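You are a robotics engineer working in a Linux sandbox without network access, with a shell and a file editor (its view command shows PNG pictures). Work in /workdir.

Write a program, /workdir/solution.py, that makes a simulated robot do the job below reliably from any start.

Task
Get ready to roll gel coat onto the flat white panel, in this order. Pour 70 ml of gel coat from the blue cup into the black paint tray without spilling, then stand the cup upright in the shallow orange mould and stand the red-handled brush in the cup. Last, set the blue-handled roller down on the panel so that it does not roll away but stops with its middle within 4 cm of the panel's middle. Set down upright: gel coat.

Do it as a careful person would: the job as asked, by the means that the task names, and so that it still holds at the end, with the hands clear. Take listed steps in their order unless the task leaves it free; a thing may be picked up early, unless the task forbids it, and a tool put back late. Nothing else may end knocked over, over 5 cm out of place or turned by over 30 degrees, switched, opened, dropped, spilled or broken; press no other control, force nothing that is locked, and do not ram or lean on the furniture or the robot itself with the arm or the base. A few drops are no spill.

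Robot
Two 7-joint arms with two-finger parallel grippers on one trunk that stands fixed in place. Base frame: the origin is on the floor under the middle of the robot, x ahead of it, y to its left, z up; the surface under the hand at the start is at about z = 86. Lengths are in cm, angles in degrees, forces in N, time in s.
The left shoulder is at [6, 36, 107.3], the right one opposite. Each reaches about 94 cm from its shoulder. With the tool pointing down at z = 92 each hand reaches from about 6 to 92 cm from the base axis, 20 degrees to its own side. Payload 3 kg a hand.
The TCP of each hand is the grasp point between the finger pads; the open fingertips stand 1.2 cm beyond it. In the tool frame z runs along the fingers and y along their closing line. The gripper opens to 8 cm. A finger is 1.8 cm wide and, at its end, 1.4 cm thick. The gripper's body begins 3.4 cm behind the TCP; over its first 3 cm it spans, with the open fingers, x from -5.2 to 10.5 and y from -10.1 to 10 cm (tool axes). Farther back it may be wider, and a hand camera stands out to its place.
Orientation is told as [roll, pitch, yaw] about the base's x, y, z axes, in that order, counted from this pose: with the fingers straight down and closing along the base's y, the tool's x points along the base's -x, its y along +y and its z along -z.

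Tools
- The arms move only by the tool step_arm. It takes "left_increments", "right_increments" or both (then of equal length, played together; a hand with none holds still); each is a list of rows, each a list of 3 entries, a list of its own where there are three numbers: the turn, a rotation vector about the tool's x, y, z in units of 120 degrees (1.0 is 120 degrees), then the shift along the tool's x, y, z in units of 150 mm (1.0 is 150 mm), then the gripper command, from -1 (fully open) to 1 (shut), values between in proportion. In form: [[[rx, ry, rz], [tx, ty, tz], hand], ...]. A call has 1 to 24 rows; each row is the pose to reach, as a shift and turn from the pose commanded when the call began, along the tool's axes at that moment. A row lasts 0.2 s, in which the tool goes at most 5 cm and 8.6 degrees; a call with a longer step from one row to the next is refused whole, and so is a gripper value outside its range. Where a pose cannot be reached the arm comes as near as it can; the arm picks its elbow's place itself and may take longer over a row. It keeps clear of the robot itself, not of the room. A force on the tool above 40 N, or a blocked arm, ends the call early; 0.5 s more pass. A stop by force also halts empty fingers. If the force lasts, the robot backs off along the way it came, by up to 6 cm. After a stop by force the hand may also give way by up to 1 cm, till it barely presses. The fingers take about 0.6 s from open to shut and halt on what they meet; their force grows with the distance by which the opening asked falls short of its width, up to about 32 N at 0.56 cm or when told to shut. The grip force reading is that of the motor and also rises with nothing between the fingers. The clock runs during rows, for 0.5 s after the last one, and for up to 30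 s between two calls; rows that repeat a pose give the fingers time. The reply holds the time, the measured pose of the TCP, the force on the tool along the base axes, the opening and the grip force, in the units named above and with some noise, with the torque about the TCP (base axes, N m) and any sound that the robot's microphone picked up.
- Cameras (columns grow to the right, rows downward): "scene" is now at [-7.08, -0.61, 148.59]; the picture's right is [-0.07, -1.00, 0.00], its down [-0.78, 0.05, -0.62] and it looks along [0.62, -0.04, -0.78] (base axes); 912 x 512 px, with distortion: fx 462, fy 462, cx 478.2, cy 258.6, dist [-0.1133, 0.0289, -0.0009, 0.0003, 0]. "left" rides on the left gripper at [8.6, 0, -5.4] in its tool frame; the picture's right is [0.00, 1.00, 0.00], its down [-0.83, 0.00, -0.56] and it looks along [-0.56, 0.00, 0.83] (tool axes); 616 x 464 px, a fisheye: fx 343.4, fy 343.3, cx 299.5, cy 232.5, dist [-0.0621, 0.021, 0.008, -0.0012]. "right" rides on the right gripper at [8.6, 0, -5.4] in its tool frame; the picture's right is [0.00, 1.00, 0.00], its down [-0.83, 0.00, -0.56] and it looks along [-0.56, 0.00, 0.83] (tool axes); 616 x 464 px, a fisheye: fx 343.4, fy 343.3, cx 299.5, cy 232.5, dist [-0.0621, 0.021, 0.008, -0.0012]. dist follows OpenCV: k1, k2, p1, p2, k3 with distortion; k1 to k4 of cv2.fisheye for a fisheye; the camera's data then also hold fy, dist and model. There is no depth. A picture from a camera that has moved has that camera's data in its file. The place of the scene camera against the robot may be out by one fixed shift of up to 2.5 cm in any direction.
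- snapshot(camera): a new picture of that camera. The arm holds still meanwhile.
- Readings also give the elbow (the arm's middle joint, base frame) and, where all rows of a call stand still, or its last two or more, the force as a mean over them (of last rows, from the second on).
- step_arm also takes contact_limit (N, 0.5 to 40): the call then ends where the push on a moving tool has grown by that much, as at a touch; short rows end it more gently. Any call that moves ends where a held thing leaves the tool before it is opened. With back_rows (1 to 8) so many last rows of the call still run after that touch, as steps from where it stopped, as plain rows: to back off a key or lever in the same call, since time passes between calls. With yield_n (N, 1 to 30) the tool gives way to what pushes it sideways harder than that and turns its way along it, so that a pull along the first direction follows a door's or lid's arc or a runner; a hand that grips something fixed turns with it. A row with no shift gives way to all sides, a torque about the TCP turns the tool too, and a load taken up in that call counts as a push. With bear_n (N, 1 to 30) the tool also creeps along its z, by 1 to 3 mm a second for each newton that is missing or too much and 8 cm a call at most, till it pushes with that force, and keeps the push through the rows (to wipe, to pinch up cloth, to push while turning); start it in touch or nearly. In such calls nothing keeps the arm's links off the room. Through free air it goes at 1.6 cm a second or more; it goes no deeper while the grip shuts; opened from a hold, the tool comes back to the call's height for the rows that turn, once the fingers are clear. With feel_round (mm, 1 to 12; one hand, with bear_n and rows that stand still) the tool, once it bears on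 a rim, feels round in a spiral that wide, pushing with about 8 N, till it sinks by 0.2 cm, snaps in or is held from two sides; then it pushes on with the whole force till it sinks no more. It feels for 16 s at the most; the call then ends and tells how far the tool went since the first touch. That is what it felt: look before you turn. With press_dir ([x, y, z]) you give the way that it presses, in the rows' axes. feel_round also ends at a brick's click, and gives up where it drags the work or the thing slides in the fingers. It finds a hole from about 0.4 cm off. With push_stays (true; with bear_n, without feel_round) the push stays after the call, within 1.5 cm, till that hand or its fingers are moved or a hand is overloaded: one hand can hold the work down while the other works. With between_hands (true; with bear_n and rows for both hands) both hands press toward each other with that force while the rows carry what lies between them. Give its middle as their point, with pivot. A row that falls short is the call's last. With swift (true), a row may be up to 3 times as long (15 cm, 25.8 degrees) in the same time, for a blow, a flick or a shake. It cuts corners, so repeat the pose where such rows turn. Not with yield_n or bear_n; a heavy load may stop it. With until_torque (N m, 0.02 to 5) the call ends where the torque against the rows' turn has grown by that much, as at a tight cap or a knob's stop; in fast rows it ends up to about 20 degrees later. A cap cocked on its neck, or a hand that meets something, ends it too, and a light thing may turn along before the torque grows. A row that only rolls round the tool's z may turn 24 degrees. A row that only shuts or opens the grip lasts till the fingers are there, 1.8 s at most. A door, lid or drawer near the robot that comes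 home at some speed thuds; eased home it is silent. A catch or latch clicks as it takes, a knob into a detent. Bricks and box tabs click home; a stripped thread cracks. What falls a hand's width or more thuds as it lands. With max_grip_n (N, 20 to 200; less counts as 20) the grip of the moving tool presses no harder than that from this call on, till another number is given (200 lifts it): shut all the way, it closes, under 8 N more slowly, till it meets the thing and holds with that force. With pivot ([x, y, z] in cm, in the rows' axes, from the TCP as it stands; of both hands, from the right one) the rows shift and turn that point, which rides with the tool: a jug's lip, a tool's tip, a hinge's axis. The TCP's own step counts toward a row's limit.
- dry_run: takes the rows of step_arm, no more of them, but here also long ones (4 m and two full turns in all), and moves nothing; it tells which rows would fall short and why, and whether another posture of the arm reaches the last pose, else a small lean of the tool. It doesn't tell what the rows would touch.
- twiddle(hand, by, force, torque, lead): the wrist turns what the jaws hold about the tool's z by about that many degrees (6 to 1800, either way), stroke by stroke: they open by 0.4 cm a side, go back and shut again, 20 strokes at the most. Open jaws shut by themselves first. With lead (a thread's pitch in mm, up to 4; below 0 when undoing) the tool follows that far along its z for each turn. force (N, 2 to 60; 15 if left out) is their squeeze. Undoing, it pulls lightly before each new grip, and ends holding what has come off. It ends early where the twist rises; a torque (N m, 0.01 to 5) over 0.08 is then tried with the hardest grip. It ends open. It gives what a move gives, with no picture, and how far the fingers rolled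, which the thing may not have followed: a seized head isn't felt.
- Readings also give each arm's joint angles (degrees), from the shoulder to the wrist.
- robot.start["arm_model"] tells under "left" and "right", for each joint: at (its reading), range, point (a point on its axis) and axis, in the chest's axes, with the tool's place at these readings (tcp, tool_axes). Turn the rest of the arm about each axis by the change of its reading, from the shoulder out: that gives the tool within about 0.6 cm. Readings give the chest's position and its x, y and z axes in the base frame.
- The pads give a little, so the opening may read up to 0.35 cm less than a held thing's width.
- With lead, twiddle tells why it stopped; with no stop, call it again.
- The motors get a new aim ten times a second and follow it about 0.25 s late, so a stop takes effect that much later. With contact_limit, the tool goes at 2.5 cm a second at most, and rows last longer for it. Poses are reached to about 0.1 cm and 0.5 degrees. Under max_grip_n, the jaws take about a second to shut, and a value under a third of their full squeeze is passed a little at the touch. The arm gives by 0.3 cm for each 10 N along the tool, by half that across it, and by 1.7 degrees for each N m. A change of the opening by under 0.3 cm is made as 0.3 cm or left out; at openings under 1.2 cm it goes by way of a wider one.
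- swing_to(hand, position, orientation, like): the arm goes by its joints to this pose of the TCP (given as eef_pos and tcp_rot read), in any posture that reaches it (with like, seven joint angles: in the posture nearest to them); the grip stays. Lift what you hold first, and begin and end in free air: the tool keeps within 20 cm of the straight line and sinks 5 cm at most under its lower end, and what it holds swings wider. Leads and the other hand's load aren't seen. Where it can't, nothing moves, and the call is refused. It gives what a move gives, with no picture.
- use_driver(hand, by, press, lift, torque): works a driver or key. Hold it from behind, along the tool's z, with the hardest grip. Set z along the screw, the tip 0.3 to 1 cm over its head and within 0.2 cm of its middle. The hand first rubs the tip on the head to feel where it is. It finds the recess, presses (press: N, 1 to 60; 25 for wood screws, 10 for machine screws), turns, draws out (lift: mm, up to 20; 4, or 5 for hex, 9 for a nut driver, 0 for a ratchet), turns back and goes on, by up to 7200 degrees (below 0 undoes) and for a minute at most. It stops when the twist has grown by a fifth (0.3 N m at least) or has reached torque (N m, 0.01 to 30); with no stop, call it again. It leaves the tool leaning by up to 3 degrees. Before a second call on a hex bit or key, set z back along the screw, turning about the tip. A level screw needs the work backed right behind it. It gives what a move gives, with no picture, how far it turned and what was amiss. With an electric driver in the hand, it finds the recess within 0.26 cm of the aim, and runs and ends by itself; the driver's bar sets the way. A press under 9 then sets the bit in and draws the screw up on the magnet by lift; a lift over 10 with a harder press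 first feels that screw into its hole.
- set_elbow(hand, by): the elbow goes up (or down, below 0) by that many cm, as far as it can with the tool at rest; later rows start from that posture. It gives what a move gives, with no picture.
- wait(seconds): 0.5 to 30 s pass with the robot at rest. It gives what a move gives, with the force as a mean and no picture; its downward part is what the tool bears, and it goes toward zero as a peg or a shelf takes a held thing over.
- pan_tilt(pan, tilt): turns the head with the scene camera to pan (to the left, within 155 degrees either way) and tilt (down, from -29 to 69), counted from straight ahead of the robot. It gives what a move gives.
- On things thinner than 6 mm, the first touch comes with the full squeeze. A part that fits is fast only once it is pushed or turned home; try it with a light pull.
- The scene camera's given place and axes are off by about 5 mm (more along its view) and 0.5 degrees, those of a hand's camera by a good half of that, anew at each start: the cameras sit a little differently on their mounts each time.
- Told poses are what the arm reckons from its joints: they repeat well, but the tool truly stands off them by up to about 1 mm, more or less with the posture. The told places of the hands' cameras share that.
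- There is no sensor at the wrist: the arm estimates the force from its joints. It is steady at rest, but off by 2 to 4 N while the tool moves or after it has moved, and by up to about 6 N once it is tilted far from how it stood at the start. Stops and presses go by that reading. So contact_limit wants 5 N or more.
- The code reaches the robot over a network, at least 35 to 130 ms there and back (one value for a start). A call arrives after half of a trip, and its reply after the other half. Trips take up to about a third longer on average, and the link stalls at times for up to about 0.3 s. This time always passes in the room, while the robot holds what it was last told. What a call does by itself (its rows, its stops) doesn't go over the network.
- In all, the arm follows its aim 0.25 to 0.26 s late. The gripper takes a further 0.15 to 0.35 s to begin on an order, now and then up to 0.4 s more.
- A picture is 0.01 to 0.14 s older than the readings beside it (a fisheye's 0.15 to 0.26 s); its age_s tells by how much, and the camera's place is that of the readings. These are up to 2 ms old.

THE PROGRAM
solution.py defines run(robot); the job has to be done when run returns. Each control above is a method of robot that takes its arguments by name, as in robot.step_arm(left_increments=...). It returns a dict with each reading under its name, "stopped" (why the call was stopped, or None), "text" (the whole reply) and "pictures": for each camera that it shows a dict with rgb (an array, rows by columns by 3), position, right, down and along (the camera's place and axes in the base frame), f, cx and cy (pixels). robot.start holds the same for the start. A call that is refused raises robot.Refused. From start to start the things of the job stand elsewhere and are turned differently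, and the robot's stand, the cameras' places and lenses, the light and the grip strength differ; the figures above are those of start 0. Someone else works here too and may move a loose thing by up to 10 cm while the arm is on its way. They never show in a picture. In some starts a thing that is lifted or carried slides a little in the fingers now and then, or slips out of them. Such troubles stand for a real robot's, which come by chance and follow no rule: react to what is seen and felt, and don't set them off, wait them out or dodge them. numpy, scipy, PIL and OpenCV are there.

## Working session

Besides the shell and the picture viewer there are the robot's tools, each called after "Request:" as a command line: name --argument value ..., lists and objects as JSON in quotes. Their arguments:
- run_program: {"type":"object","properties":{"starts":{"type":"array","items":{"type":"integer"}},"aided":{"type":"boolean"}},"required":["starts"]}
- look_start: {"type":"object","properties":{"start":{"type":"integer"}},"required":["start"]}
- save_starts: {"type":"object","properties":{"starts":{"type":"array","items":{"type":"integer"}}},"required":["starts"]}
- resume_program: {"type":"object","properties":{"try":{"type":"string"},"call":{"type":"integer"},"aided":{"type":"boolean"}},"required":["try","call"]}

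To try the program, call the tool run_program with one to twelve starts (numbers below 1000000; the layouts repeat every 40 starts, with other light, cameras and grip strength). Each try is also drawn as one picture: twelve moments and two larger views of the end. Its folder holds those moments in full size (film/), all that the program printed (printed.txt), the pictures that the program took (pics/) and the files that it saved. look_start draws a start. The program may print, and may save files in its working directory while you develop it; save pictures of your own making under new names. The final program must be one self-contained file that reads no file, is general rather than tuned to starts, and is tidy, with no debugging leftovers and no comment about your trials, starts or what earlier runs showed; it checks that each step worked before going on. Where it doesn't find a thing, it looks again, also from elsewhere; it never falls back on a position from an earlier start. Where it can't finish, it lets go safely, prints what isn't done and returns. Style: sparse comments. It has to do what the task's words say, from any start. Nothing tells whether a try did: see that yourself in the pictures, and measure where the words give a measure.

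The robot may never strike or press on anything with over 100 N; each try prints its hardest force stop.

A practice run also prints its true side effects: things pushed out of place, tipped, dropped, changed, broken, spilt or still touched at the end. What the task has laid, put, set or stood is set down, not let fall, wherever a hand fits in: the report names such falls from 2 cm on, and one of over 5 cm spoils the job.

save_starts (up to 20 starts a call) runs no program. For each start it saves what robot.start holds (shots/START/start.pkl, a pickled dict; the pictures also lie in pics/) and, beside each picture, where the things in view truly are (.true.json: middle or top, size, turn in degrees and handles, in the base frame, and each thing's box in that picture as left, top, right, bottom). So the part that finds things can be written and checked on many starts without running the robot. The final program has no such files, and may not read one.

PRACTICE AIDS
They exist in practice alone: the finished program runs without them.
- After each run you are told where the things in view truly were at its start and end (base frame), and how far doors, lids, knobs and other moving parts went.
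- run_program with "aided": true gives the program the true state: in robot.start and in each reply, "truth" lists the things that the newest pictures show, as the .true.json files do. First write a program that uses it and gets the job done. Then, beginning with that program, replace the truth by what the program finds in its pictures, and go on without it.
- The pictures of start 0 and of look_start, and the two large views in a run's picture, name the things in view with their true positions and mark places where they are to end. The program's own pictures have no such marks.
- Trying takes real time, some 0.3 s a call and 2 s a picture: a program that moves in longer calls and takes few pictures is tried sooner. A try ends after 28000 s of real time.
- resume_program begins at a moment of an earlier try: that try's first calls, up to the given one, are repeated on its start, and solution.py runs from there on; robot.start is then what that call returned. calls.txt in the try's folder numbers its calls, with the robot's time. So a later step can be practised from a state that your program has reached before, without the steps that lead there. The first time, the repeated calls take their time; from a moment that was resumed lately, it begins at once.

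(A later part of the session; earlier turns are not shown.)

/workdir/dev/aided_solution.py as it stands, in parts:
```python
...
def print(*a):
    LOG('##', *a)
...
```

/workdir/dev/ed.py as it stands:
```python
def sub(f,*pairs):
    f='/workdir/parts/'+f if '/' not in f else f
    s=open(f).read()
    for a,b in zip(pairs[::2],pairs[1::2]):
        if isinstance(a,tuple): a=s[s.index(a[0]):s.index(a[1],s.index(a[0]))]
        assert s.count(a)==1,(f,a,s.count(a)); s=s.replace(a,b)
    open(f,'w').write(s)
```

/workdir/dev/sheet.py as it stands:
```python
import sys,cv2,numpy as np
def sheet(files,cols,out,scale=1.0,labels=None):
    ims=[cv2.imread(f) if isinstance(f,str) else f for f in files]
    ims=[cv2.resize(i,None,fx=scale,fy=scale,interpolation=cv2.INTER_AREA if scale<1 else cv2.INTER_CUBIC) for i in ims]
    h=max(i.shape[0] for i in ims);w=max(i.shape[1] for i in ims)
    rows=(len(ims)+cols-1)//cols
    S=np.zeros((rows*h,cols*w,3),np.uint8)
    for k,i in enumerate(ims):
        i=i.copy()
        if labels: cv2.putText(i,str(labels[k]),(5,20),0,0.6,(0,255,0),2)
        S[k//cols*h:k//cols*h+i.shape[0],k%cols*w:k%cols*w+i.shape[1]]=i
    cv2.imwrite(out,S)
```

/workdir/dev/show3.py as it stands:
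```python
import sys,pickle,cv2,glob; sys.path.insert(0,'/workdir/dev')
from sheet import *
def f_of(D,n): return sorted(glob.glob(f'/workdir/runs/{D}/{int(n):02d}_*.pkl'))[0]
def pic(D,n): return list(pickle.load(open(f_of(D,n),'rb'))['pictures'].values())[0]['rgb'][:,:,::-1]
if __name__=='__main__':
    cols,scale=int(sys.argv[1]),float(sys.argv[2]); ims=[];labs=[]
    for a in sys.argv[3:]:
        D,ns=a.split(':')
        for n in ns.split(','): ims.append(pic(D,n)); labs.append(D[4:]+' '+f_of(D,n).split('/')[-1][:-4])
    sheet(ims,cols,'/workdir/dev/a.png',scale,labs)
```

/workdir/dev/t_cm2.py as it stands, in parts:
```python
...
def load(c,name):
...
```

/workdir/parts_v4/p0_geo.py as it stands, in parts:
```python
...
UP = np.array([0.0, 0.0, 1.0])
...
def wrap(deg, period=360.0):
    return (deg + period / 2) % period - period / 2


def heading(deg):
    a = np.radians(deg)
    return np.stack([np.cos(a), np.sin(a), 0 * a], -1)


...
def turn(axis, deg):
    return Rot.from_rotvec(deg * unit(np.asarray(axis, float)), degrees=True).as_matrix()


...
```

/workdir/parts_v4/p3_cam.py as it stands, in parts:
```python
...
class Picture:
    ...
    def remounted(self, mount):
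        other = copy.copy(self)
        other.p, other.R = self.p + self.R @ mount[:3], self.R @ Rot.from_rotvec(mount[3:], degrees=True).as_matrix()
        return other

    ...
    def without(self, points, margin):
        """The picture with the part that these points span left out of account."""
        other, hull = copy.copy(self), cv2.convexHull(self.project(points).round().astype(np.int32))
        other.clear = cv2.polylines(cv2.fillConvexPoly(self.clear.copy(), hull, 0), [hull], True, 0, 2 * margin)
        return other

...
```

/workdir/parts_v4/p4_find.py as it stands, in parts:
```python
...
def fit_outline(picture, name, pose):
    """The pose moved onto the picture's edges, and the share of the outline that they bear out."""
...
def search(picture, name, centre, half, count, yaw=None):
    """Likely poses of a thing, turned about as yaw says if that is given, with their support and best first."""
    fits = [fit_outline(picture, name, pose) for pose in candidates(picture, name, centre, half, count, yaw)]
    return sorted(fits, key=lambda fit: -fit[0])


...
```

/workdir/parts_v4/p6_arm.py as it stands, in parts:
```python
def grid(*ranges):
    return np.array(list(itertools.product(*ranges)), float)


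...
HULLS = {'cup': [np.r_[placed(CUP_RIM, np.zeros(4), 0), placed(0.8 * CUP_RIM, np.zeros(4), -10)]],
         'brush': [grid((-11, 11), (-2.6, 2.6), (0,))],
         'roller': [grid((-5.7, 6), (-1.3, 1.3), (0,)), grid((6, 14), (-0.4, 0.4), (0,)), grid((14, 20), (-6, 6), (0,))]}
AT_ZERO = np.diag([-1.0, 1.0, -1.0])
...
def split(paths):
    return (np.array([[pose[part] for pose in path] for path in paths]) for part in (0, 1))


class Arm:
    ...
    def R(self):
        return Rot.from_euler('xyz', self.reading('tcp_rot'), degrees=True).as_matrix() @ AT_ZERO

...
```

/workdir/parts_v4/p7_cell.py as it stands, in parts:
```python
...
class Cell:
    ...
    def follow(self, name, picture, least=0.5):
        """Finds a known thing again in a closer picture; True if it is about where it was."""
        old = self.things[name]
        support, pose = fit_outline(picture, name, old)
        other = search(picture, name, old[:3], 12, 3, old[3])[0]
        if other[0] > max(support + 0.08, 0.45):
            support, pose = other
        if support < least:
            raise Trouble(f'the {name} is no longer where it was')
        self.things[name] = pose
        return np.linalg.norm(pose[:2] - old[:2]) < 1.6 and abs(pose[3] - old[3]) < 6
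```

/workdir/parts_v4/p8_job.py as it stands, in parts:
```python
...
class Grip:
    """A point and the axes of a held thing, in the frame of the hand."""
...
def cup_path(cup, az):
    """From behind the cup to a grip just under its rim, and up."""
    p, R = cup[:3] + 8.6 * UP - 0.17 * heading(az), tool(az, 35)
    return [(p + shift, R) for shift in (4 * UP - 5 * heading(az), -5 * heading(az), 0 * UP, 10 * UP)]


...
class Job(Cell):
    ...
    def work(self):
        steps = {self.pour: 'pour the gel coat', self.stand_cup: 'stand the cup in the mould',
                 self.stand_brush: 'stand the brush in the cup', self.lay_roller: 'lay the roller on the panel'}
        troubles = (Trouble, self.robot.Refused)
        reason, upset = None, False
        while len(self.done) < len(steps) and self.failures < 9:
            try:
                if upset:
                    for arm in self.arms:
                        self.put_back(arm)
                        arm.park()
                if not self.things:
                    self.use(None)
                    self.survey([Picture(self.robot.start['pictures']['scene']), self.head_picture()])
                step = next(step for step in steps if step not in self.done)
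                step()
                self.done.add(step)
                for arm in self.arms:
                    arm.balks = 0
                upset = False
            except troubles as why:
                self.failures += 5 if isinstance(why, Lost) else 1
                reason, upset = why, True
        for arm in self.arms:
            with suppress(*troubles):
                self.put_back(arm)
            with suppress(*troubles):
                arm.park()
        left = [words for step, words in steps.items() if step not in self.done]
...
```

```bash
cd /workdir; grep -E "follow panel|search panel|spot panel|snap .*lay_roller" runs/040_start86/log.txt | cut -c1-210; grep -h "follow panel" runs/0[234]*/log.txt | python -c "
import sys,re,numpy as np
for l in sys.stdin:
    m=re.search(r'follow panel (\w+) \[([^\]]*)\] \{.centre.: \[([^\]]*)\], .yaw.: ([-\d.]+)',l)
    if m:
        a=np.array(m[2].split(),float); b=np.array(m[3].split(','),float); print(m[1][0],round(float(np.linalg.norm(a[:2]-b[:2])),1),round((a[3]-float(m[4])+90)%180-90),end=' | ')
"
```

```text
[  12.8 #9] search panel [(1.0, 65.6, -23.3, 9.5), (0.63, 50.8, 23.0, 86.9), (0.61, 90.3, 34.8, 117.7)] (0.1s)
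[  12.8 #9] search panel [(1.0, 65.6, -23.3, 9.5), (0.61, 90.4, 34.8, 117.9), (0.59, 50.8, 23.0, 86.7)] (0.1s)
[ 308.2 #200] snap 40 right lay_roller-view
[ 317.7 #206] search panel [(1.0, 66.4, -23.6, 10.4), (0.57, 64.3, -26.4, 100.4), (0.49, 65.3, -17.5, 10.1)] (0.1s)
[ 317.7 #206] spot panel [ 66.42 -23.65  86.    10.41] {'centre': [66.5, -23.6, 86.6], 'yaw': -170.0, 'tilt': 0} (0.1s)
[ 363.7 #236] snap 46 right lay_roller
[ 363.7 #236] search panel [(0.54, 56.9, -21.5, -6.7), (0.45, 66.4, -23.6, 9.5), (0.3, 78.2, -31.6, 8.3)] (0.0s)
[ 363.7 #236] follow panel False [ 56.87 -21.53  86.    -6.68] {'centre': [66.5, -23.6, 86.6], 'yaw': -170.0, 'tilt': 0} (0.1s)
[ 416.2 #264] snap 48 right lay_roller-view
[ 425.2 #270] search panel [(1.0, 66.4, -23.6, 10.3), (0.6, 68.5, -20.8, 100.1), (0.51, 63.4, -21.7, 100.1)] (0.1s)
[ 425.2 #270] spot panel [ 66.37 -23.61  86.    10.26] {'centre': [66.5, -23.6, 86.6], 'yaw': -170.0, 'tilt': 0} (0.1s)
[ 458.8 #291] snap 52 right lay_roller
[ 458.8 #291] search panel [(0.58, 57.6, -16.5, -6.7), (0.45, 66.4, -23.6, 9.5), (0.23, 78.3, -31.5, 8.7)] (0.1s)
[ 458.8 #291] follow panel False [ 57.58 -16.52  86.    -6.67] {'centre': [66.5, -23.6, 86.6], 'yaw': -170.0, 'tilt': 0} (0.1s)
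[ 510.2 #318] snap 54 right lay_roller-view
[ 522.4 #325] search panel [(1.0, 66.4, -23.6, 10.4), (0.54, 63.4, -21.6, 100.3), (0.47, 68.5, -20.7, 100.4)] (0.1s)
[ 522.4 #325] spot panel [ 66.36 -23.55  86.    10.39] {'centre': [66.5, -23.6, 86.6], 'yaw': -170.0, 'tilt': 0} (0.1s)
[ 558.9 #346] snap 58 right lay_roller
[ 558.9 #346] search panel [(0.47, 66.4, -23.6, 9.4), (0.42, 59.5, -31.4, -7.4), (0.28, 77.8, -31.5, 10.3)] (0.0s)
[ 558.9 #346] follow panel True [ 66.4  -23.55  86.     9.45] {'centre': [66.5, -23.6, 86.6], 'yaw': -170.0, 'tilt': 0} (0.0s)
[ 582.5 #357] search panel [(0.96, 66.4, -23.7, 10.5), (0.36, 55.9, -26.4, -30.6), (0.32, 72.4, -31.1, -23.8)] (0.1s)
[ 582.5 #357] follow panel True [ 66.41 -23.67  86.    10.45] {'centre': [66.5, -23.6, 86.6], 'yaw': -170.0, 'tilt': 0} (0.1s)
T 0.1 1 | T 0.1 0 | T 0.2 -1 | T 0.2 0 | T 0.0 0 | T 0.1 0 | T 0.1 1 | T 0.0 0 | T 0.4 0 | T 0.3 0 | T 0.1 -1 | T 0.1 0 | T 0.1 0 | T 0.0 0 | T 0.1 -1 | T 0.1 0 | T 0.1 -1 | T 0.1 0 | T 0.1 -1 | T 0.0 0 | T 0.3 -1 | T 0.1 0 | T 0.1 2 | T 0.1 1 | T 0.2 -1 | T 0.1 0 | T 0.2 -1 | T 0.2 0 | T 0.1 0 | T 0.2 0 | T 0.1 0 | T 0.0 0 | T 0.1 0 | T 0.0 1 | T 0.2 0 | T 0.1 -1 | T 0.2 -1 | T 0.2 0 | T 0.0 1 | T 0.1 0 | T 0.1 0 | T 0.1 -1 | T 0.2 0 | T 0.3 0 | T 0.1 1 | T 0.1 0 | T 0.1 1 | T 0.2 0 | T 0.1 0 | T 0.1 0 | T 0.3 -1 | T 0.1 0 | T 0.1 -1 | T 0.1 -1 | F 9.8 -17 | F 11.4 -17 | T 0.1 -1 | T 0.1 0 | T 0.1 1 | T 0.2 0 | 
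```

```bash
cd /workdir; python dev/show3.py 3 0.8 040_start86:46,52,58
```

```text
(no output)
```

View /workdir/dev/a.png

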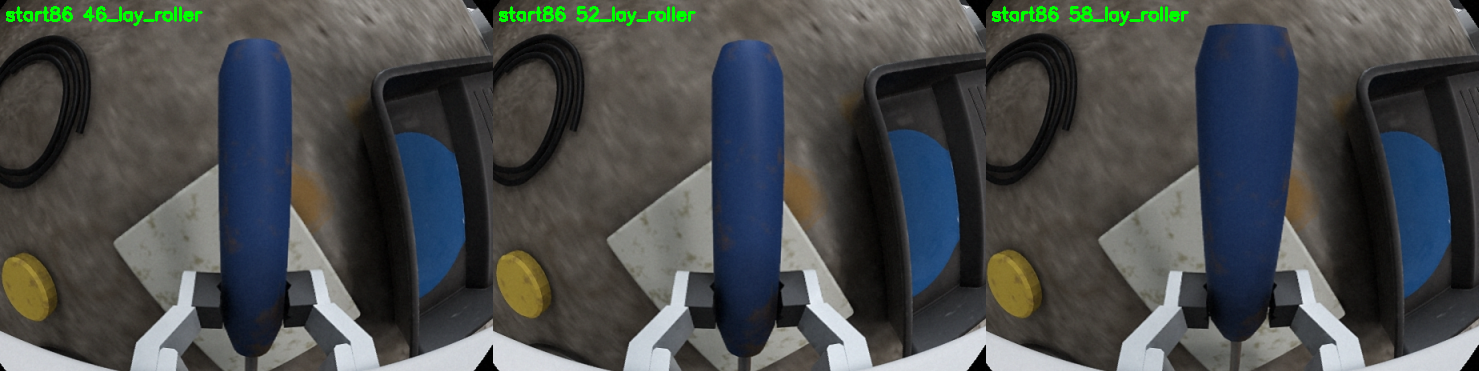

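```bash
cd /workdir; python - <<'E'
import re,glob,numpy as np,collections
res=collections.defaultdict(list); moved=[]
for f in sorted(glob.glob('runs/0[234]*/log.txt')):
    L=open(f).read().split('\n')
    for a,b in zip(L,L[1:]):
        m=re.search(r'follow ([a-z ]+) (True|False) \[([^\]]*)\] \{.centre.: \[([^\]]*)\], .yaw.: ([-\d.]+)',b); s=re.search(r'search [a-z ]+ (\[.*\])',a)
        if not(m and s): continue
        fits=eval(s[1]); c=np.array(m[4].split(','),float)[:2]; n=m[1]
        if n=='roller': c=c-7*np.array([np.cos(np.radians(float(m[5]))),np.sin(np.radians(float(m[5])))])
        d=[np.hypot(x[1]-c[0],x[2]-c[1]) for x in fits]
        t=max([x[0] for x,e in zip(fits,d) if e<1.5],default=0); o=max([x[0] for x,e in zip(fits,d) if e>=1.5],default=0)
        res[n].append((t,o,f[5:-8]))
        if m[2]=='False': moved.append((n,f[5:-8],t,o))
for n,v in res.items():
    v.sort(key=lambda r:r[0]-r[1]); print(n,len(v),'min true',min(r[0] for r in v),'max false',max(r[1] for r in v),v[:5])
print(moved)
E
```

```text
cup 111 min true 0.53 max false 0.1 [(0.53, 0.07, '027_start45'), (0.53, 0.06, '033_start59'), (0.53, 0.06, '040_start71'), (0.55, 0.08, '040_start84'), (0.53, 0.05, '020_start9')]
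tray 31 min true 0 max false 0.55 [(0, 0.55, '040_start71'), (0, 0.41, '020_start19'), (0.52, 0.37, '040_start83'), (0.53, 0.37, '027_start43'), (0.59, 0.41, '027_start52')]
mould 60 min true 0.7 max false 0.73 [(0.96, 0.73, '033_start88'), (0.77, 0.53, '027_start43'), (0.74, 0.5, '040_start84'), (0.76, 0.51, '027_start48'), (0.72, 0.46, '027_start41')]
cup in mould 30 min true 0.96 max false 0.35 [(1.0, 0.35, '027_start47'), (1.0, 0.35, '027_start51'), (1.0, 0.35, '040_start83'), (1.0, 0.34, '027_start43'), (1.0, 0.32, '022_start24')]
brush 90 min true 0.53 max false 0.45 [(0.53, 0.19, '027_start47'), (0.56, 0.17, '040_start69'), (0.72, 0.27, '032_start85'), (0.75, 0.29, '026_start24'), (0.87, 0.36, '032_start87')]
roller 84 min true 0 max false 0.91 [(0, 0.85, '040_start83'), (0, 0.79, '027_start43'), (0.93, 0.91, '022_start24'), (0.93, 0.9, '026_start22'), (0.94, 0.89, '027_start48')]
panel 60 min true 0 max false 0.67 [(0, 0.43, '033_start122'), (0, 0.41, '020_start49'), (0, 0.36, '040_start71'), (0.45, 0.58, '040_start86'), (0.45, 0.54, '040_start86')]
[('roller', '020_start19', 0.97, 0.43), ('roller', '027_start41', 0.99, 0.83), ('brush', '027_start47', 0.53, 0.19), ('brush', '040_start69', 0.56, 0.17), ('roller', '040_start86', 0.73, 0.42), ('panel', '040_start86', 0.45, 0.54), ('panel', '040_start86', 0.45, 0.58), ('brush', '040_start89', 0.89, 0.24)]
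```

```bash
cd /workdir; cat > dev/t_follow.py <<'E'
import glob,pickle,re,sys
src=''.join(open(f'/workdir/parts/{p}.py').read() for p in 'p0_geo p1_chain p3_cam p4_find p5_cup p6_arm p7_cell p8_job'.split())
exec(src)
NM={'tray':'paint tray','panel':'fibreglass panel','mould':'hatch mould'}
out={}
for f in sorted(glob.glob('/workdir/runs/0[234]*/log.txt')):
    L=open(f).read().split('\n'); snap=None; mounts={}; side=None
    for l in L:
        m=re.search(r'snap (\d+) (\w+) (\S*)',l)
        if m: snap,side,tag=m[1],m[2],m[3]
        m=re.search(r'camera_mount \[([^\]]*)\]',l)
        if m: mounts[side]=np.array(m[1].split(),float)
        m=re.search(r'follow (tray|panel|mould) \w+ \[([^\]]*)\] \{.centre.: \[([^\]]*)\], .yaw.: ([-\d.]+)',l)
        if not m or 'view' in tag or side not in mounts: continue
        d=pickle.load(open(glob.glob(f[:-7]+f'{int(snap):02d}_*.pkl')[0],'rb')); st=d['state']; n=m[1]
        pic=Picture(d['pictures'][side]).remounted(mounts[side])
        p=np.array(st[side+'_eef_pos']); R=Rot.from_euler('xyz',st[side+'_tcp_rot'],degrees=True).as_matrix()@AT_ZERO; half=st[side+'_gripper_width']/2
        finger=np.r_[grid((-1,1),(half,half+1.5),(1.2,-0.8)),grid((-1.3,1.3),(half+0.5,half+3.6),(-3.4,))]
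        for part in (finger,finger*[1,-1,1]): pic=pic.without(p+part@R.T,10)
        T={t['name']:t for t in d.get('truth',[])}
        if n=='panel':
            if 'resin roller' not in T: continue
            t=T['resin roller']; pose=np.r_[np.array(t['centre'])-7*heading(t['yaw']),t['yaw']]
            for h in HULLS['roller']: pic=pic.without(pose[:3]+h@turn(UP,pose[3]).T,10)
        else:
            g=Grip(cup_path(np.zeros(4),0)[2],10*UP,np.eye(3)); pic=pic.without(p+(g.point+HULLS['cup'][0]@g.axes.T)@R.T,10)
        old=np.r_[np.array(m[3].split(','),float)[:2],86,float(m[4])]
        if n=='tray' and abs(wrap(float(m[2].split()[3])-old[3]))>90: old[3]+=180
        s,pose=fit_outline(pic,n,old); fits=search(pic,n,old[:3],12,3,old[3])
        o=max([x[0] for x in fits if np.linalg.norm(x[1][:2]-old[:2])>1.5],default=0)
        out.setdefault(n,[]).append((round(float(s),2),round(float(o),2),round(float(np.linalg.norm(pose[:2]-old[:2])),1),f[14:-8]))
for n,v in out.items():
    print(n,len(v),sorted(v,key=lambda r:r[0]-r[1])[:6],'lowest',sorted(v)[:4])
E
python dev/t_follow.py
```

```text
tray 31 [(0.6, 0.53, 0.1, '040_start71'), (0.52, 0.37, 0.3, '027_start43'), (0.52, 0.37, 0.3, '040_start83'), (0.67, 0.51, 0.3, '027_start47'), (0.59, 0.42, 0.2, '040_start80'), (0.6, 0.41, 0.4, '027_start52')] lowest [(0.52, 0.37, 0.3, '027_start43'), (0.52, 0.37, 0.3, '040_start83'), (0.59, 0.42, 0.2, '040_start80'), (0.6, 0.41, 0.4, '027_start52')]
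mould 60 [(0.74, 0.51, 0.2, '033_start59'), (0.72, 0.49, 0.2, '040_start81'), (0.72, 0.49, 0.2, '040_start83'), (0.7, 0.45, 0.2, '027_start55'), (0.95, 0.7, 0.2, '033_start88'), (0.73, 0.47, 0.2, '027_start41')] lowest [(0.7, 0.45, 0.2, '027_start55'), (0.72, 0.49, 0.2, '040_start81'), (0.72, 0.49, 0.2, '040_start83'), (0.73, 0.46, 0.3, '040_start71')]
panel 31 [(0.43, 0.54, 0.1, '040_start86'), (0.42, 0.51, 0.2, '027_start46'), (0.43, 0.52, 0.2, '040_start86'), (0.45, 0.51, 0.1, '040_start86'), (0.45, 0.48, 0.1, '040_start80'), (0.43, 0.4, 0.1, '033_start59')] lowest [(0.4, 0.28, 0.1, '027_start41'), (0.42, 0.51, 0.2, '027_start46'), (0.43, 0.29, 0.1, '040_start89'), (0.43, 0.4, 0.1, '033_start59')]
```

```bash
cd /workdir; sed -e "s/^exec(src)/src=src.replace('def fit_outline(picture, name, pose):','def fit_outline(picture, name, pose, floor=0.6):').replace('0.6 * len(visible)','floor * len(visible)'); exec(src)/" -e "s/s,pose=fit_outline(pic,n,old);/s,pose=fit_outline(pic,n,old,0.25); rng=np.random.default_rng(1); fk=[(fit_outline(pic,n,q,0.25),fit_outline(pic,n,q)[0]) for q in [old+np.r_[rng.uniform(4,10)*heading(rng.uniform(0,360)),rng.uniform(-15,15)] for _ in range(8)]]; out.setdefault('fake '+n,[]).extend([(round(float(a[0]),2),round(float(b),2),0,'') for a,b in fk if np.linalg.norm(a[1][:2]-old[:2])>2]);/" dev/t_follow.py > dev/t_follow2.py; cat >> dev/t_follow2.py <<'E'
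for n,v in out.items(): print(n,np.percentile([r[0] for r in v],[0,10,50,90,97,100]).round(2),np.percentile([r[1] for r in v],[0,10,50,90,97,100]).round(2))
E
python dev/t_follow2.py | tail -6
```

```text
fake tray [0.   0.03 0.34 0.59 0.68 0.71] [0.   0.02 0.27 0.41 0.48 0.52]
tray [0.57 0.67 0.86 0.97 0.98 0.98] [0.23 0.34 0.38 0.5  0.52 0.53]
fake mould [0.   0.03 0.22 0.65 0.72 0.76] [0.   0.03 0.2  0.59 0.72 0.76]
mould [0.78 0.83 0.92 0.96 0.97 0.97] [0.31 0.38 0.5  0.63 0.65 0.7 ]
fake panel [0.   0.09 0.35 0.61 0.7  0.86] [0.   0.05 0.25 0.48 0.59 0.71]
panel [0.93 0.96 1.   1.   1.   1.  ] [0.22 0.28 0.4  0.54 0.62 0.7 ]
```

```bash
cd /workdir; python - <<'E'
import sys; sys.path.insert(0,'/workdir/dev')
from ed import sub
sub('p4_find.py', '''def fit_outline(picture, name, pose):
    """The pose moved onto the picture's edges, and the share of the outline that they bear out."""''',
'''def fit_outline(picture, name, pose, due=0.6):
    """The share of the outline in view (taken as no less than due) that the edges bear out, and the pose moved onto them."""''',
'0.6 * len(visible)', 'due * len(visible)')
sub('p7_cell.py', '''        if other[0] > max(support + 0.08, 0.45):
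''', '''        only_hidden = other[0] < 0.75 and fit_outline(picture, name, pose, 0.25)[0] > 0.85
        if other[0] > max(support + 0.08, 0.45) and not only_hidden:
''')
sub('p8_job.py', '''        while len(self.done) < len(steps) and self.failures < 9:
            try:
''', '''        for _ in range(25):
            if len(self.done) == len(steps) or self.failures > 8:
                break
            try:
''', '''                upset = False
            except''', '''                self.failures, upset = 0, False
            except''')
E
dev/build.sh clean; awk 'length>130{print FILENAME": "FNR": "length}' parts/*.py; tail -42 solution.py; grep -n -A14 "def follow" solution.py
```

```text
1429 solution.py
        arm.load = None
        if arm.opening == 0:
            arm.set_jaws(min(8, arm.width + SLACK))
        arm.rise(20)
        arm.set_jaws(8)

    def work(self):
        steps = {self.pour: 'pour the gel coat', self.stand_cup: 'stand the cup in the mould',
                 self.stand_brush: 'stand the brush in the cup', self.lay_roller: 'lay the roller on the panel'}
        troubles = (Trouble, self.robot.Refused)
        reason, upset = None, False
        for _ in range(25):
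            if len(self.done) == len(steps) or self.failures > 8:
                break
            try:
                if upset:
                    for arm in self.arms:
                        self.put_back(arm)
                        arm.park()
                if not self.things:
                    self.use(None)
                    self.survey([Picture(self.robot.start['pictures']['scene']), self.head_picture()])
                step = next(step for step in steps if step not in self.done)
                step()
                self.done.add(step)
                for arm in self.arms:
                    arm.balks = 0
                self.failures, upset = 0, False
            except troubles as why:
                self.failures += 5 if isinstance(why, Lost) else 1
                reason, upset = why, True
        for arm in self.arms:
            with suppress(*troubles):
                self.put_back(arm)
            with suppress(*troubles):
                arm.park()
        left = [words for step, words in steps.items() if step not in self.done]
        print(f'Not done: {"; ".join(left)} ({reason}).' if left else 'All done.')


def run(robot):
    Job(robot).work()
942:    def follow(self, name, picture, least=0.5):
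943-        """Finds a known thing again in a closer picture; True if it is about where it was."""
944-        old = self.things[name]
945-        support, pose = fit_outline(picture, name, old)
946-        other = search(picture, name, old[:3], 12, 3, old[3])[0]
947-        only_hidden = other[0] < 0.75 and fit_outline(picture, name, pose, 0.25)[0] > 0.85
948-        if other[0] > max(support + 0.08, 0.45) and not only_hidden:
949-            support, pose = other
950-        if support < least:
951-            raise Trouble(f'the {name} is no longer where it was')
952-        self.things[name] = pose
953-        return np.linalg.norm(pose[:2] - old[:2]) < 1.6 and abs(pose[3] - old[3]) < 6
954-
955-
956-AMOUNT = 70.0
```

Request:
run_program --starts '[126,130,133,136,138]'

```text
start 126: the program ran to its end; ended at 400 s after 250 calls; force stops 0; side effects: none; picture: runs/041_start126/film.png
truly, at the start (base frame, cm): gel coat cup middle [42.2, 3.6, 91.0], turned 86.0 degrees; paint tray middle [36.8, -19.9, 89.2], turned 173.0 degrees; mould top [53.9, 25.3, 86.6], turned -2.0 degrees; laminating brush middle [31.1, 17.8, 86.8], turned -88.0 degrees; resin roller middle [33.9, -47.9, 87.2], turned -18.0 degrees; fibreglass panel middle [66.5, -23.6, 86.6], turned -170.0 degrees; hatch mould middle [53.9, 25.3, 87.3], turned -2.0 degrees; mixing cup middle [81.5, 24.0, 91.0], turned -90.0 degrees; mixing cup middle [79.5, 34.0, 91.0], turned -90.0 degrees; roller drum middle [45.4, -52.2, 87.2], turned to 1.2 degrees (shut 0.0, open 360.0)
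truly, at the end (base frame, cm): gel coat cup middle [53.9, 25.4, 91.6], turned 104.0 degrees; paint tray middle [36.8, -19.9, 89.2], turned 173.0 degrees; mould top [53.9, 25.3, 86.6], turned -2.0 degrees; laminating brush middle [53.9, 25.6, 98.0], turned 81.0 degrees; resin roller middle [65.2, -24.8, 88.4], turned 66.0 degrees; fibreglass panel middle [66.5, -23.6, 86.6], turned -170.0 degrees; left carton flap middle [64.1, -75.0, 99.0], turned to 200.2 degrees (shut 0.0, open 190.0); front carton flap middle [42.0, -100.3, 97.9], turned to 214.2 degrees (shut 0.0, open 190.0)
truly, parts that move: roller drum turns from 0 (shut) to 360 (open) degrees: 1.2 at the start, -1.6 to 15.1 on the way, 12.8 at the end; vent cock turns from 0 (shut) to 90 (open) degrees: 0 at the start, 0 to 0 on the way, 0 at the end; pump switch turns from 0 (shut) to 90 (open) degrees: 0 at the start, 0 to 0 on the way, 0 at the end; left carton flap turns from 0 (shut) to 190 (open) degrees: 200.2 at the start, 200.2 to 200.2 on the way, 200.2 at the end; front carton flap turns from 0 (shut) to 190 (open) degrees: 214.2 at the start, 214.2 to 214.2 on the way, 214.2 at the end; resin scale tare button slides from 0 (shut) to 2 (open) mm: -0 at the start, -0 to -0 on the way, -0 at the end; fume fan vanes turns from 0 (shut) to 180 (open) degrees: 0 at the start, 0 to 0 on the way, 0 at the end; vice jaw slides from 0 (shut) to 80 (open) mm: 0 at the start, 0 to 0 on the way, 0 at the end
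Poured 69 ml.
All done.

start 130: the program ran to its end; ended at 458 s after 279 calls; force stops 0; side effects: none; picture: runs/041_start130/film.png
truly, at the start (base frame, cm): gel coat cup middle [53.0, 4.2, 91.0], turned -65.0 degrees; paint tray middle [50.0, -20.0, 89.2], turned -90.0 degrees; mould top [66.5, 25.0, 86.6], turned -90.0 degrees; laminating brush middle [41.8, 27.8, 86.8], turned 174.0 degrees; resin roller middle [38.0, -54.3, 87.2], turned 79.0 degrees; fibreglass panel middle [76.7, -28.0, 86.6], turned 7.0 degrees; hatch mould middle [66.5, 25.0, 87.3], turned -90.0 degrees; fume fan vanes middle [98.4, -12.1, 112.5], turned to 0.0 degrees (shut 0.0, open 180.0)
truly, at the end (base frame, cm): gel coat cup middle [66.4, 24.8, 91.6], turned -76.0 degrees; paint tray middle [50.0, -20.0, 89.2], turned -90.0 degrees; mould top [66.5, 25.0, 86.6], turned -90.0 degrees; laminating brush middle [66.4, 24.7, 98.0], turned -70.0 degrees; resin roller middle [75.3, -29.2, 88.4], turned 62.0 degrees; fibreglass panel middle [76.7, -28.0, 86.6], turned 7.0 degrees
truly, parts that move: fume fan vanes turns from 0 (shut) to 180 (open) degrees: 0 at the start, 0 to 0 on the way, 0 at the end; vice jaw slides from 0 (shut) to 80 (open) mm: 0 at the start, 0 to 0 on the way, 0 at the end; left carton flap turns from 0 (shut) to 190 (open) degrees: 200.2 at the start, 200.2 to 200.2 on the way, 200.2 at the end; roller drum turns from 0 (shut) to 360 (open) degrees: 0.9 at the start, -91.9 to 67.7 on the way, 67.7 at the end; vent cock turns from 0 (shut) to 90 (open) degrees: 0 at the start, 0 to 0 on the way, 0 at the end; pump switch turns from 0 (shut) to 90 (open) degrees: 0 at the start, 0 to 0 on the way, 0 at the end; catalyst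 pump slides from 0 (shut) to 13 (open) mm: -0 at the start, -0 to -0 on the way, -0 at the end; resin scale tare button slides from 0 (shut) to 2 (open) mm: -0 at the start, -0 to -0 on the way, -0 at the end
Poured 70 ml.
All done.

start 133: the program ran to its end; ended at 393 s after 243 calls; force stops 0; side effects: none; picture: runs/041_start133/film.png
truly, at the start (base frame, cm): gel coat cup middle [29.3, 15.0, 91.0], turned 95.0 degrees; paint tray middle [36.6, -9.4, 89.2], turned 176.0 degrees; mould top [61.5, 35.0, 86.6], turned -90.0 degrees; laminating brush middle [37.9, 38.1, 86.8], turned -120.0 degrees; resin roller middle [40.3, -36.3, 87.2], turned -175.0 degrees; fibreglass panel middle [70.7, -10.4, 86.6], turned 85.0 degrees; hatch mould middle [61.5, 35.0, 87.3], turned -90.0 degrees; mixing cup middle [79.5, 44.0, 91.0], turned -90.0 degrees; resin jug middle [78.3, 58.0, 93.2], turned 100.0 degrees; mixing cup middle [81.5, 34.0, 91.0], turned -90.0 degrees
truly, at the end (base frame, cm): gel coat cup middle [61.5, 34.8, 91.6], turned 86.0 degrees; paint tray middle [36.6, -9.4, 89.2], turned 176.0 degrees; mould top [61.5, 35.0, 86.6], turned -90.0 degrees; laminating brush middle [61.5, 34.8, 98.0], turned -77.0 degrees; resin roller middle [69.4, -8.6, 88.4], turned -40.0 degrees; fibreglass panel middle [70.7, -10.4, 86.6], turned 85.0 degrees; front carton flap middle [42.0, -90.3, 97.9], turned to 214.2 degrees (shut 0.0, open 190.0); left carton flap middle [64.1, -65.0, 99.0], turned to 200.2 degrees (shut 0.0, open 190.0); rubber mallet middle [38.0, -79.7, 88.6], turned -94.0 degrees
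truly, parts that move: vice jaw slides from 0 (shut) to 80 (open) mm: 0 at the start, 0 to 0 on the way, 0 at the end; left carton flap turns from 0 (shut) to 190 (open) degrees: 200.2 at the start, 200.2 to 200.2 on the way, 200.2 at the end; front carton flap turns from 0 (shut) to 190 (open) degrees: 214.2 at the start, 214.2 to 214.2 on the way, 214.2 at the end; vent cock turns from 0 (shut) to 90 (open) degrees: 0 at the start, 0 to 0 on the way, 0 at the end; resin scale tare button slides from 0 (shut) to 2 (open) mm: -0 at the start, -0 to -0 on the way, -0 at the end; catalyst pump slides from 0 (shut) to 13 (open) mm: -0 at the start, -0 to -0 on the way, -0 at the end; fume fan vanes turns from 0 (shut) to 180 (open) degrees: 0 at the start, 0 to 0 on the way, 0 at the end; roller drum turns from 0 (shut) to 360 (open) degrees: 0.9 at the start, 0.9 to 27.5 on the way, 27.1 at the end
Poured 70 ml.
All done.

start 136: the program ran to its end; ended at 394 s after 240 calls; force stops 0; side effects: none; picture: runs/041_start136/film.png
truly, at the start (base frame, cm): gel coat cup middle [53.3, 20.2, 91.0], turned -92.0 degrees; paint tray middle [55.0, -5.0, 89.2], turned -90.0 degrees; mould top [71.5, 40.0, 86.6], turned -90.0 degrees; laminating brush middle [40.1, 49.5, 86.8], turned 113.0 degrees; resin roller middle [51.5, -38.2, 87.2], turned 83.0 degrees; fibreglass panel middle [82.0, -8.0, 86.6], turned 0.0 degrees; hatch mould middle [71.5, 40.0, 87.3], turned -90.0 degrees; roller drum middle [53.6, -26.1, 87.2], turned to 0.9 degrees (shut 0.0, open 360.0)
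truly, at the end (base frame, cm): gel coat cup middle [71.6, 39.7, 91.6], turned -89.0 degrees; paint tray middle [55.0, -5.0, 89.2], turned -90.0 degrees; mould top [71.5, 40.0, 86.6], turned -90.0 degrees; laminating brush middle [71.6, 39.7, 98.0], turned -27.0 degrees; resin roller middle [80.5, -9.0, 88.4], turned 55.0 degrees; fibreglass panel middle [82.0, -8.0, 86.6], turned 0.0 degrees; front carton flap middle [52.0, -85.3, 97.9], turned to 214.2 degrees (shut 0.0, open 190.0); rubber mallet middle [48.0, -74.7, 88.6], turned -94.0 degrees
truly, parts that move: roller drum turns from 0 (shut) to 360 (open) degrees: 0.9 at the start, 0.8 to 7.7 on the way, 7.7 at the end; vice jaw slides from 0 (shut) to 80 (open) mm: 0 at the start, 0 to 0 on the way, 0 at the end; left carton flap turns from 0 (shut) to 190 (open) degrees: 200.2 at the start, 200.2 to 200.2 on the way, 200.2 at the end; front carton flap turns from 0 (shut) to 190 (open) degrees: 214.2 at the start, 214.2 to 214.2 on the way, 214.2 at the end; catalyst pump slides from 0 (shut) to 13 (open) mm: -0 at the start, -0 to -0 on the way, -0 at the end; resin scale tare button slides from 0 (shut) to 2 (open) mm: -0 at the start, -0 to -0 on the way, -0 at the end; fume fan vanes turns from 0 (shut) to 180 (open) degrees: 0 at the start, 0 to 0 on the way, 0 at the end; fume fan speed dial turns from 0 (shut) to 120 (open) degrees: 0 at the start, 0 to 0 on the way, 0 at the end
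Poured 71 ml.
All done.

start 138: the program ran to its end; ended at 405 s after 242 calls; force stops 0; side effects: none; picture: runs/041_start138/film.png
truly, at the start (base frame, cm): gel coat cup middle [58.2, 27.1, 91.0], turned 92.0 degrees; paint tray middle [59.1, 2.3, 89.2], turned 178.0 degrees; mould top [68.8, 47.0, 86.6], turned 174.0 degrees; laminating brush middle [45.3, 45.5, 86.8], turned -83.0 degrees; resin roller middle [48.5, -39.0, 87.2], turned 5.0 degrees; fibreglass panel middle [86.7, -7.0, 86.6], turned -9.0 degrees; roller drum middle [60.8, -38.4, 87.2], turned to 1.2 degrees (shut 0.0, open 360.0); hatch mould middle [68.8, 47.0, 87.3], turned 174.0 degrees
truly, at the end (base frame, cm): gel coat cup middle [68.8, 46.8, 91.6], turned 101.0 degrees; paint tray middle [59.1, 2.3, 89.2], turned 178.0 degrees; mould top [68.8, 47.0, 86.6], turned 174.0 degrees; laminating brush middle [68.9, 46.7, 98.0], turned -20.0 degrees; resin roller middle [85.2, -7.6, 88.4], turned 48.0 degrees; fibreglass panel middle [86.7, -7.0, 86.6], turned -9.0 degrees; front carton flap middle [57.0, -80.3, 97.9], turned to 214.2 degrees (shut 0.0, open 190.0); rubber mallet middle [53.0, -69.7, 88.6], turned -94.0 degrees
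truly, parts that move: roller drum turns from 0 (shut) to 360 (open) degrees: 1.2 at the start, 1.2 to 7.6 on the way, 6.1 at the end; left carton flap turns from 0 (shut) to 190 (open) degrees: 200.2 at the start, 200.2 to 200.2 on the way, 200.2 at the end; front carton flap turns from 0 (shut) to 190 (open) degrees: 214.2 at the start, 214.2 to 214.2 on the way, 214.2 at the end; resin scale tare button slides from 0 (shut) to 2 (open) mm: -0 at the start, -0 to -0 on the way, -0 at the end; fume fan speed dial turns from 0 (shut) to 120 (open) degrees: 0 at the start, 0 to 0 on the way, 0 at the end; fume fan vanes turns from 0 (shut) to 180 (open) degrees: 0 at the start, 0 to 0 on the way, 0 at the end; back carton flap turns from 0 (shut) to 190 (open) degrees: 6.7 at the start, 6.7 to 6.7 on the way, 6.7 at the end
Poured 71 ml.
All done.
```

```bash
cd /workdir; wc -l solution.py; ls; ls -t tries 2>/dev/null | head; cmp solution.py <(cat solution.py) && echo same; head -30 solution.py
```

```text
1429 solution.py
__pycache__
dev
parts
parts_old
parts_v1
parts_v2
parts_v3
parts_v4
pics
runs
shots
solution.py
start0
same
"""Pour gel coat, stand the cup in the mould and the brush in the cup, lay the roller on the panel."""
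import copy
import itertools
from collections import namedtuple
from contextlib import suppress

import cv2
import numpy as np
from scipy.ndimage import gaussian_filter1d
from scipy.spatial.transform import Rotation as Rot

UP = np.array([0.0, 0.0, 1.0])
BENCH = 86.0


class Trouble(Exception):
    pass


class Lost(Trouble):
    pass


class Short(Trouble):
    pass


def unit(v):
    return v / np.linalg.norm(v, axis=-1, keepdims=True)
```

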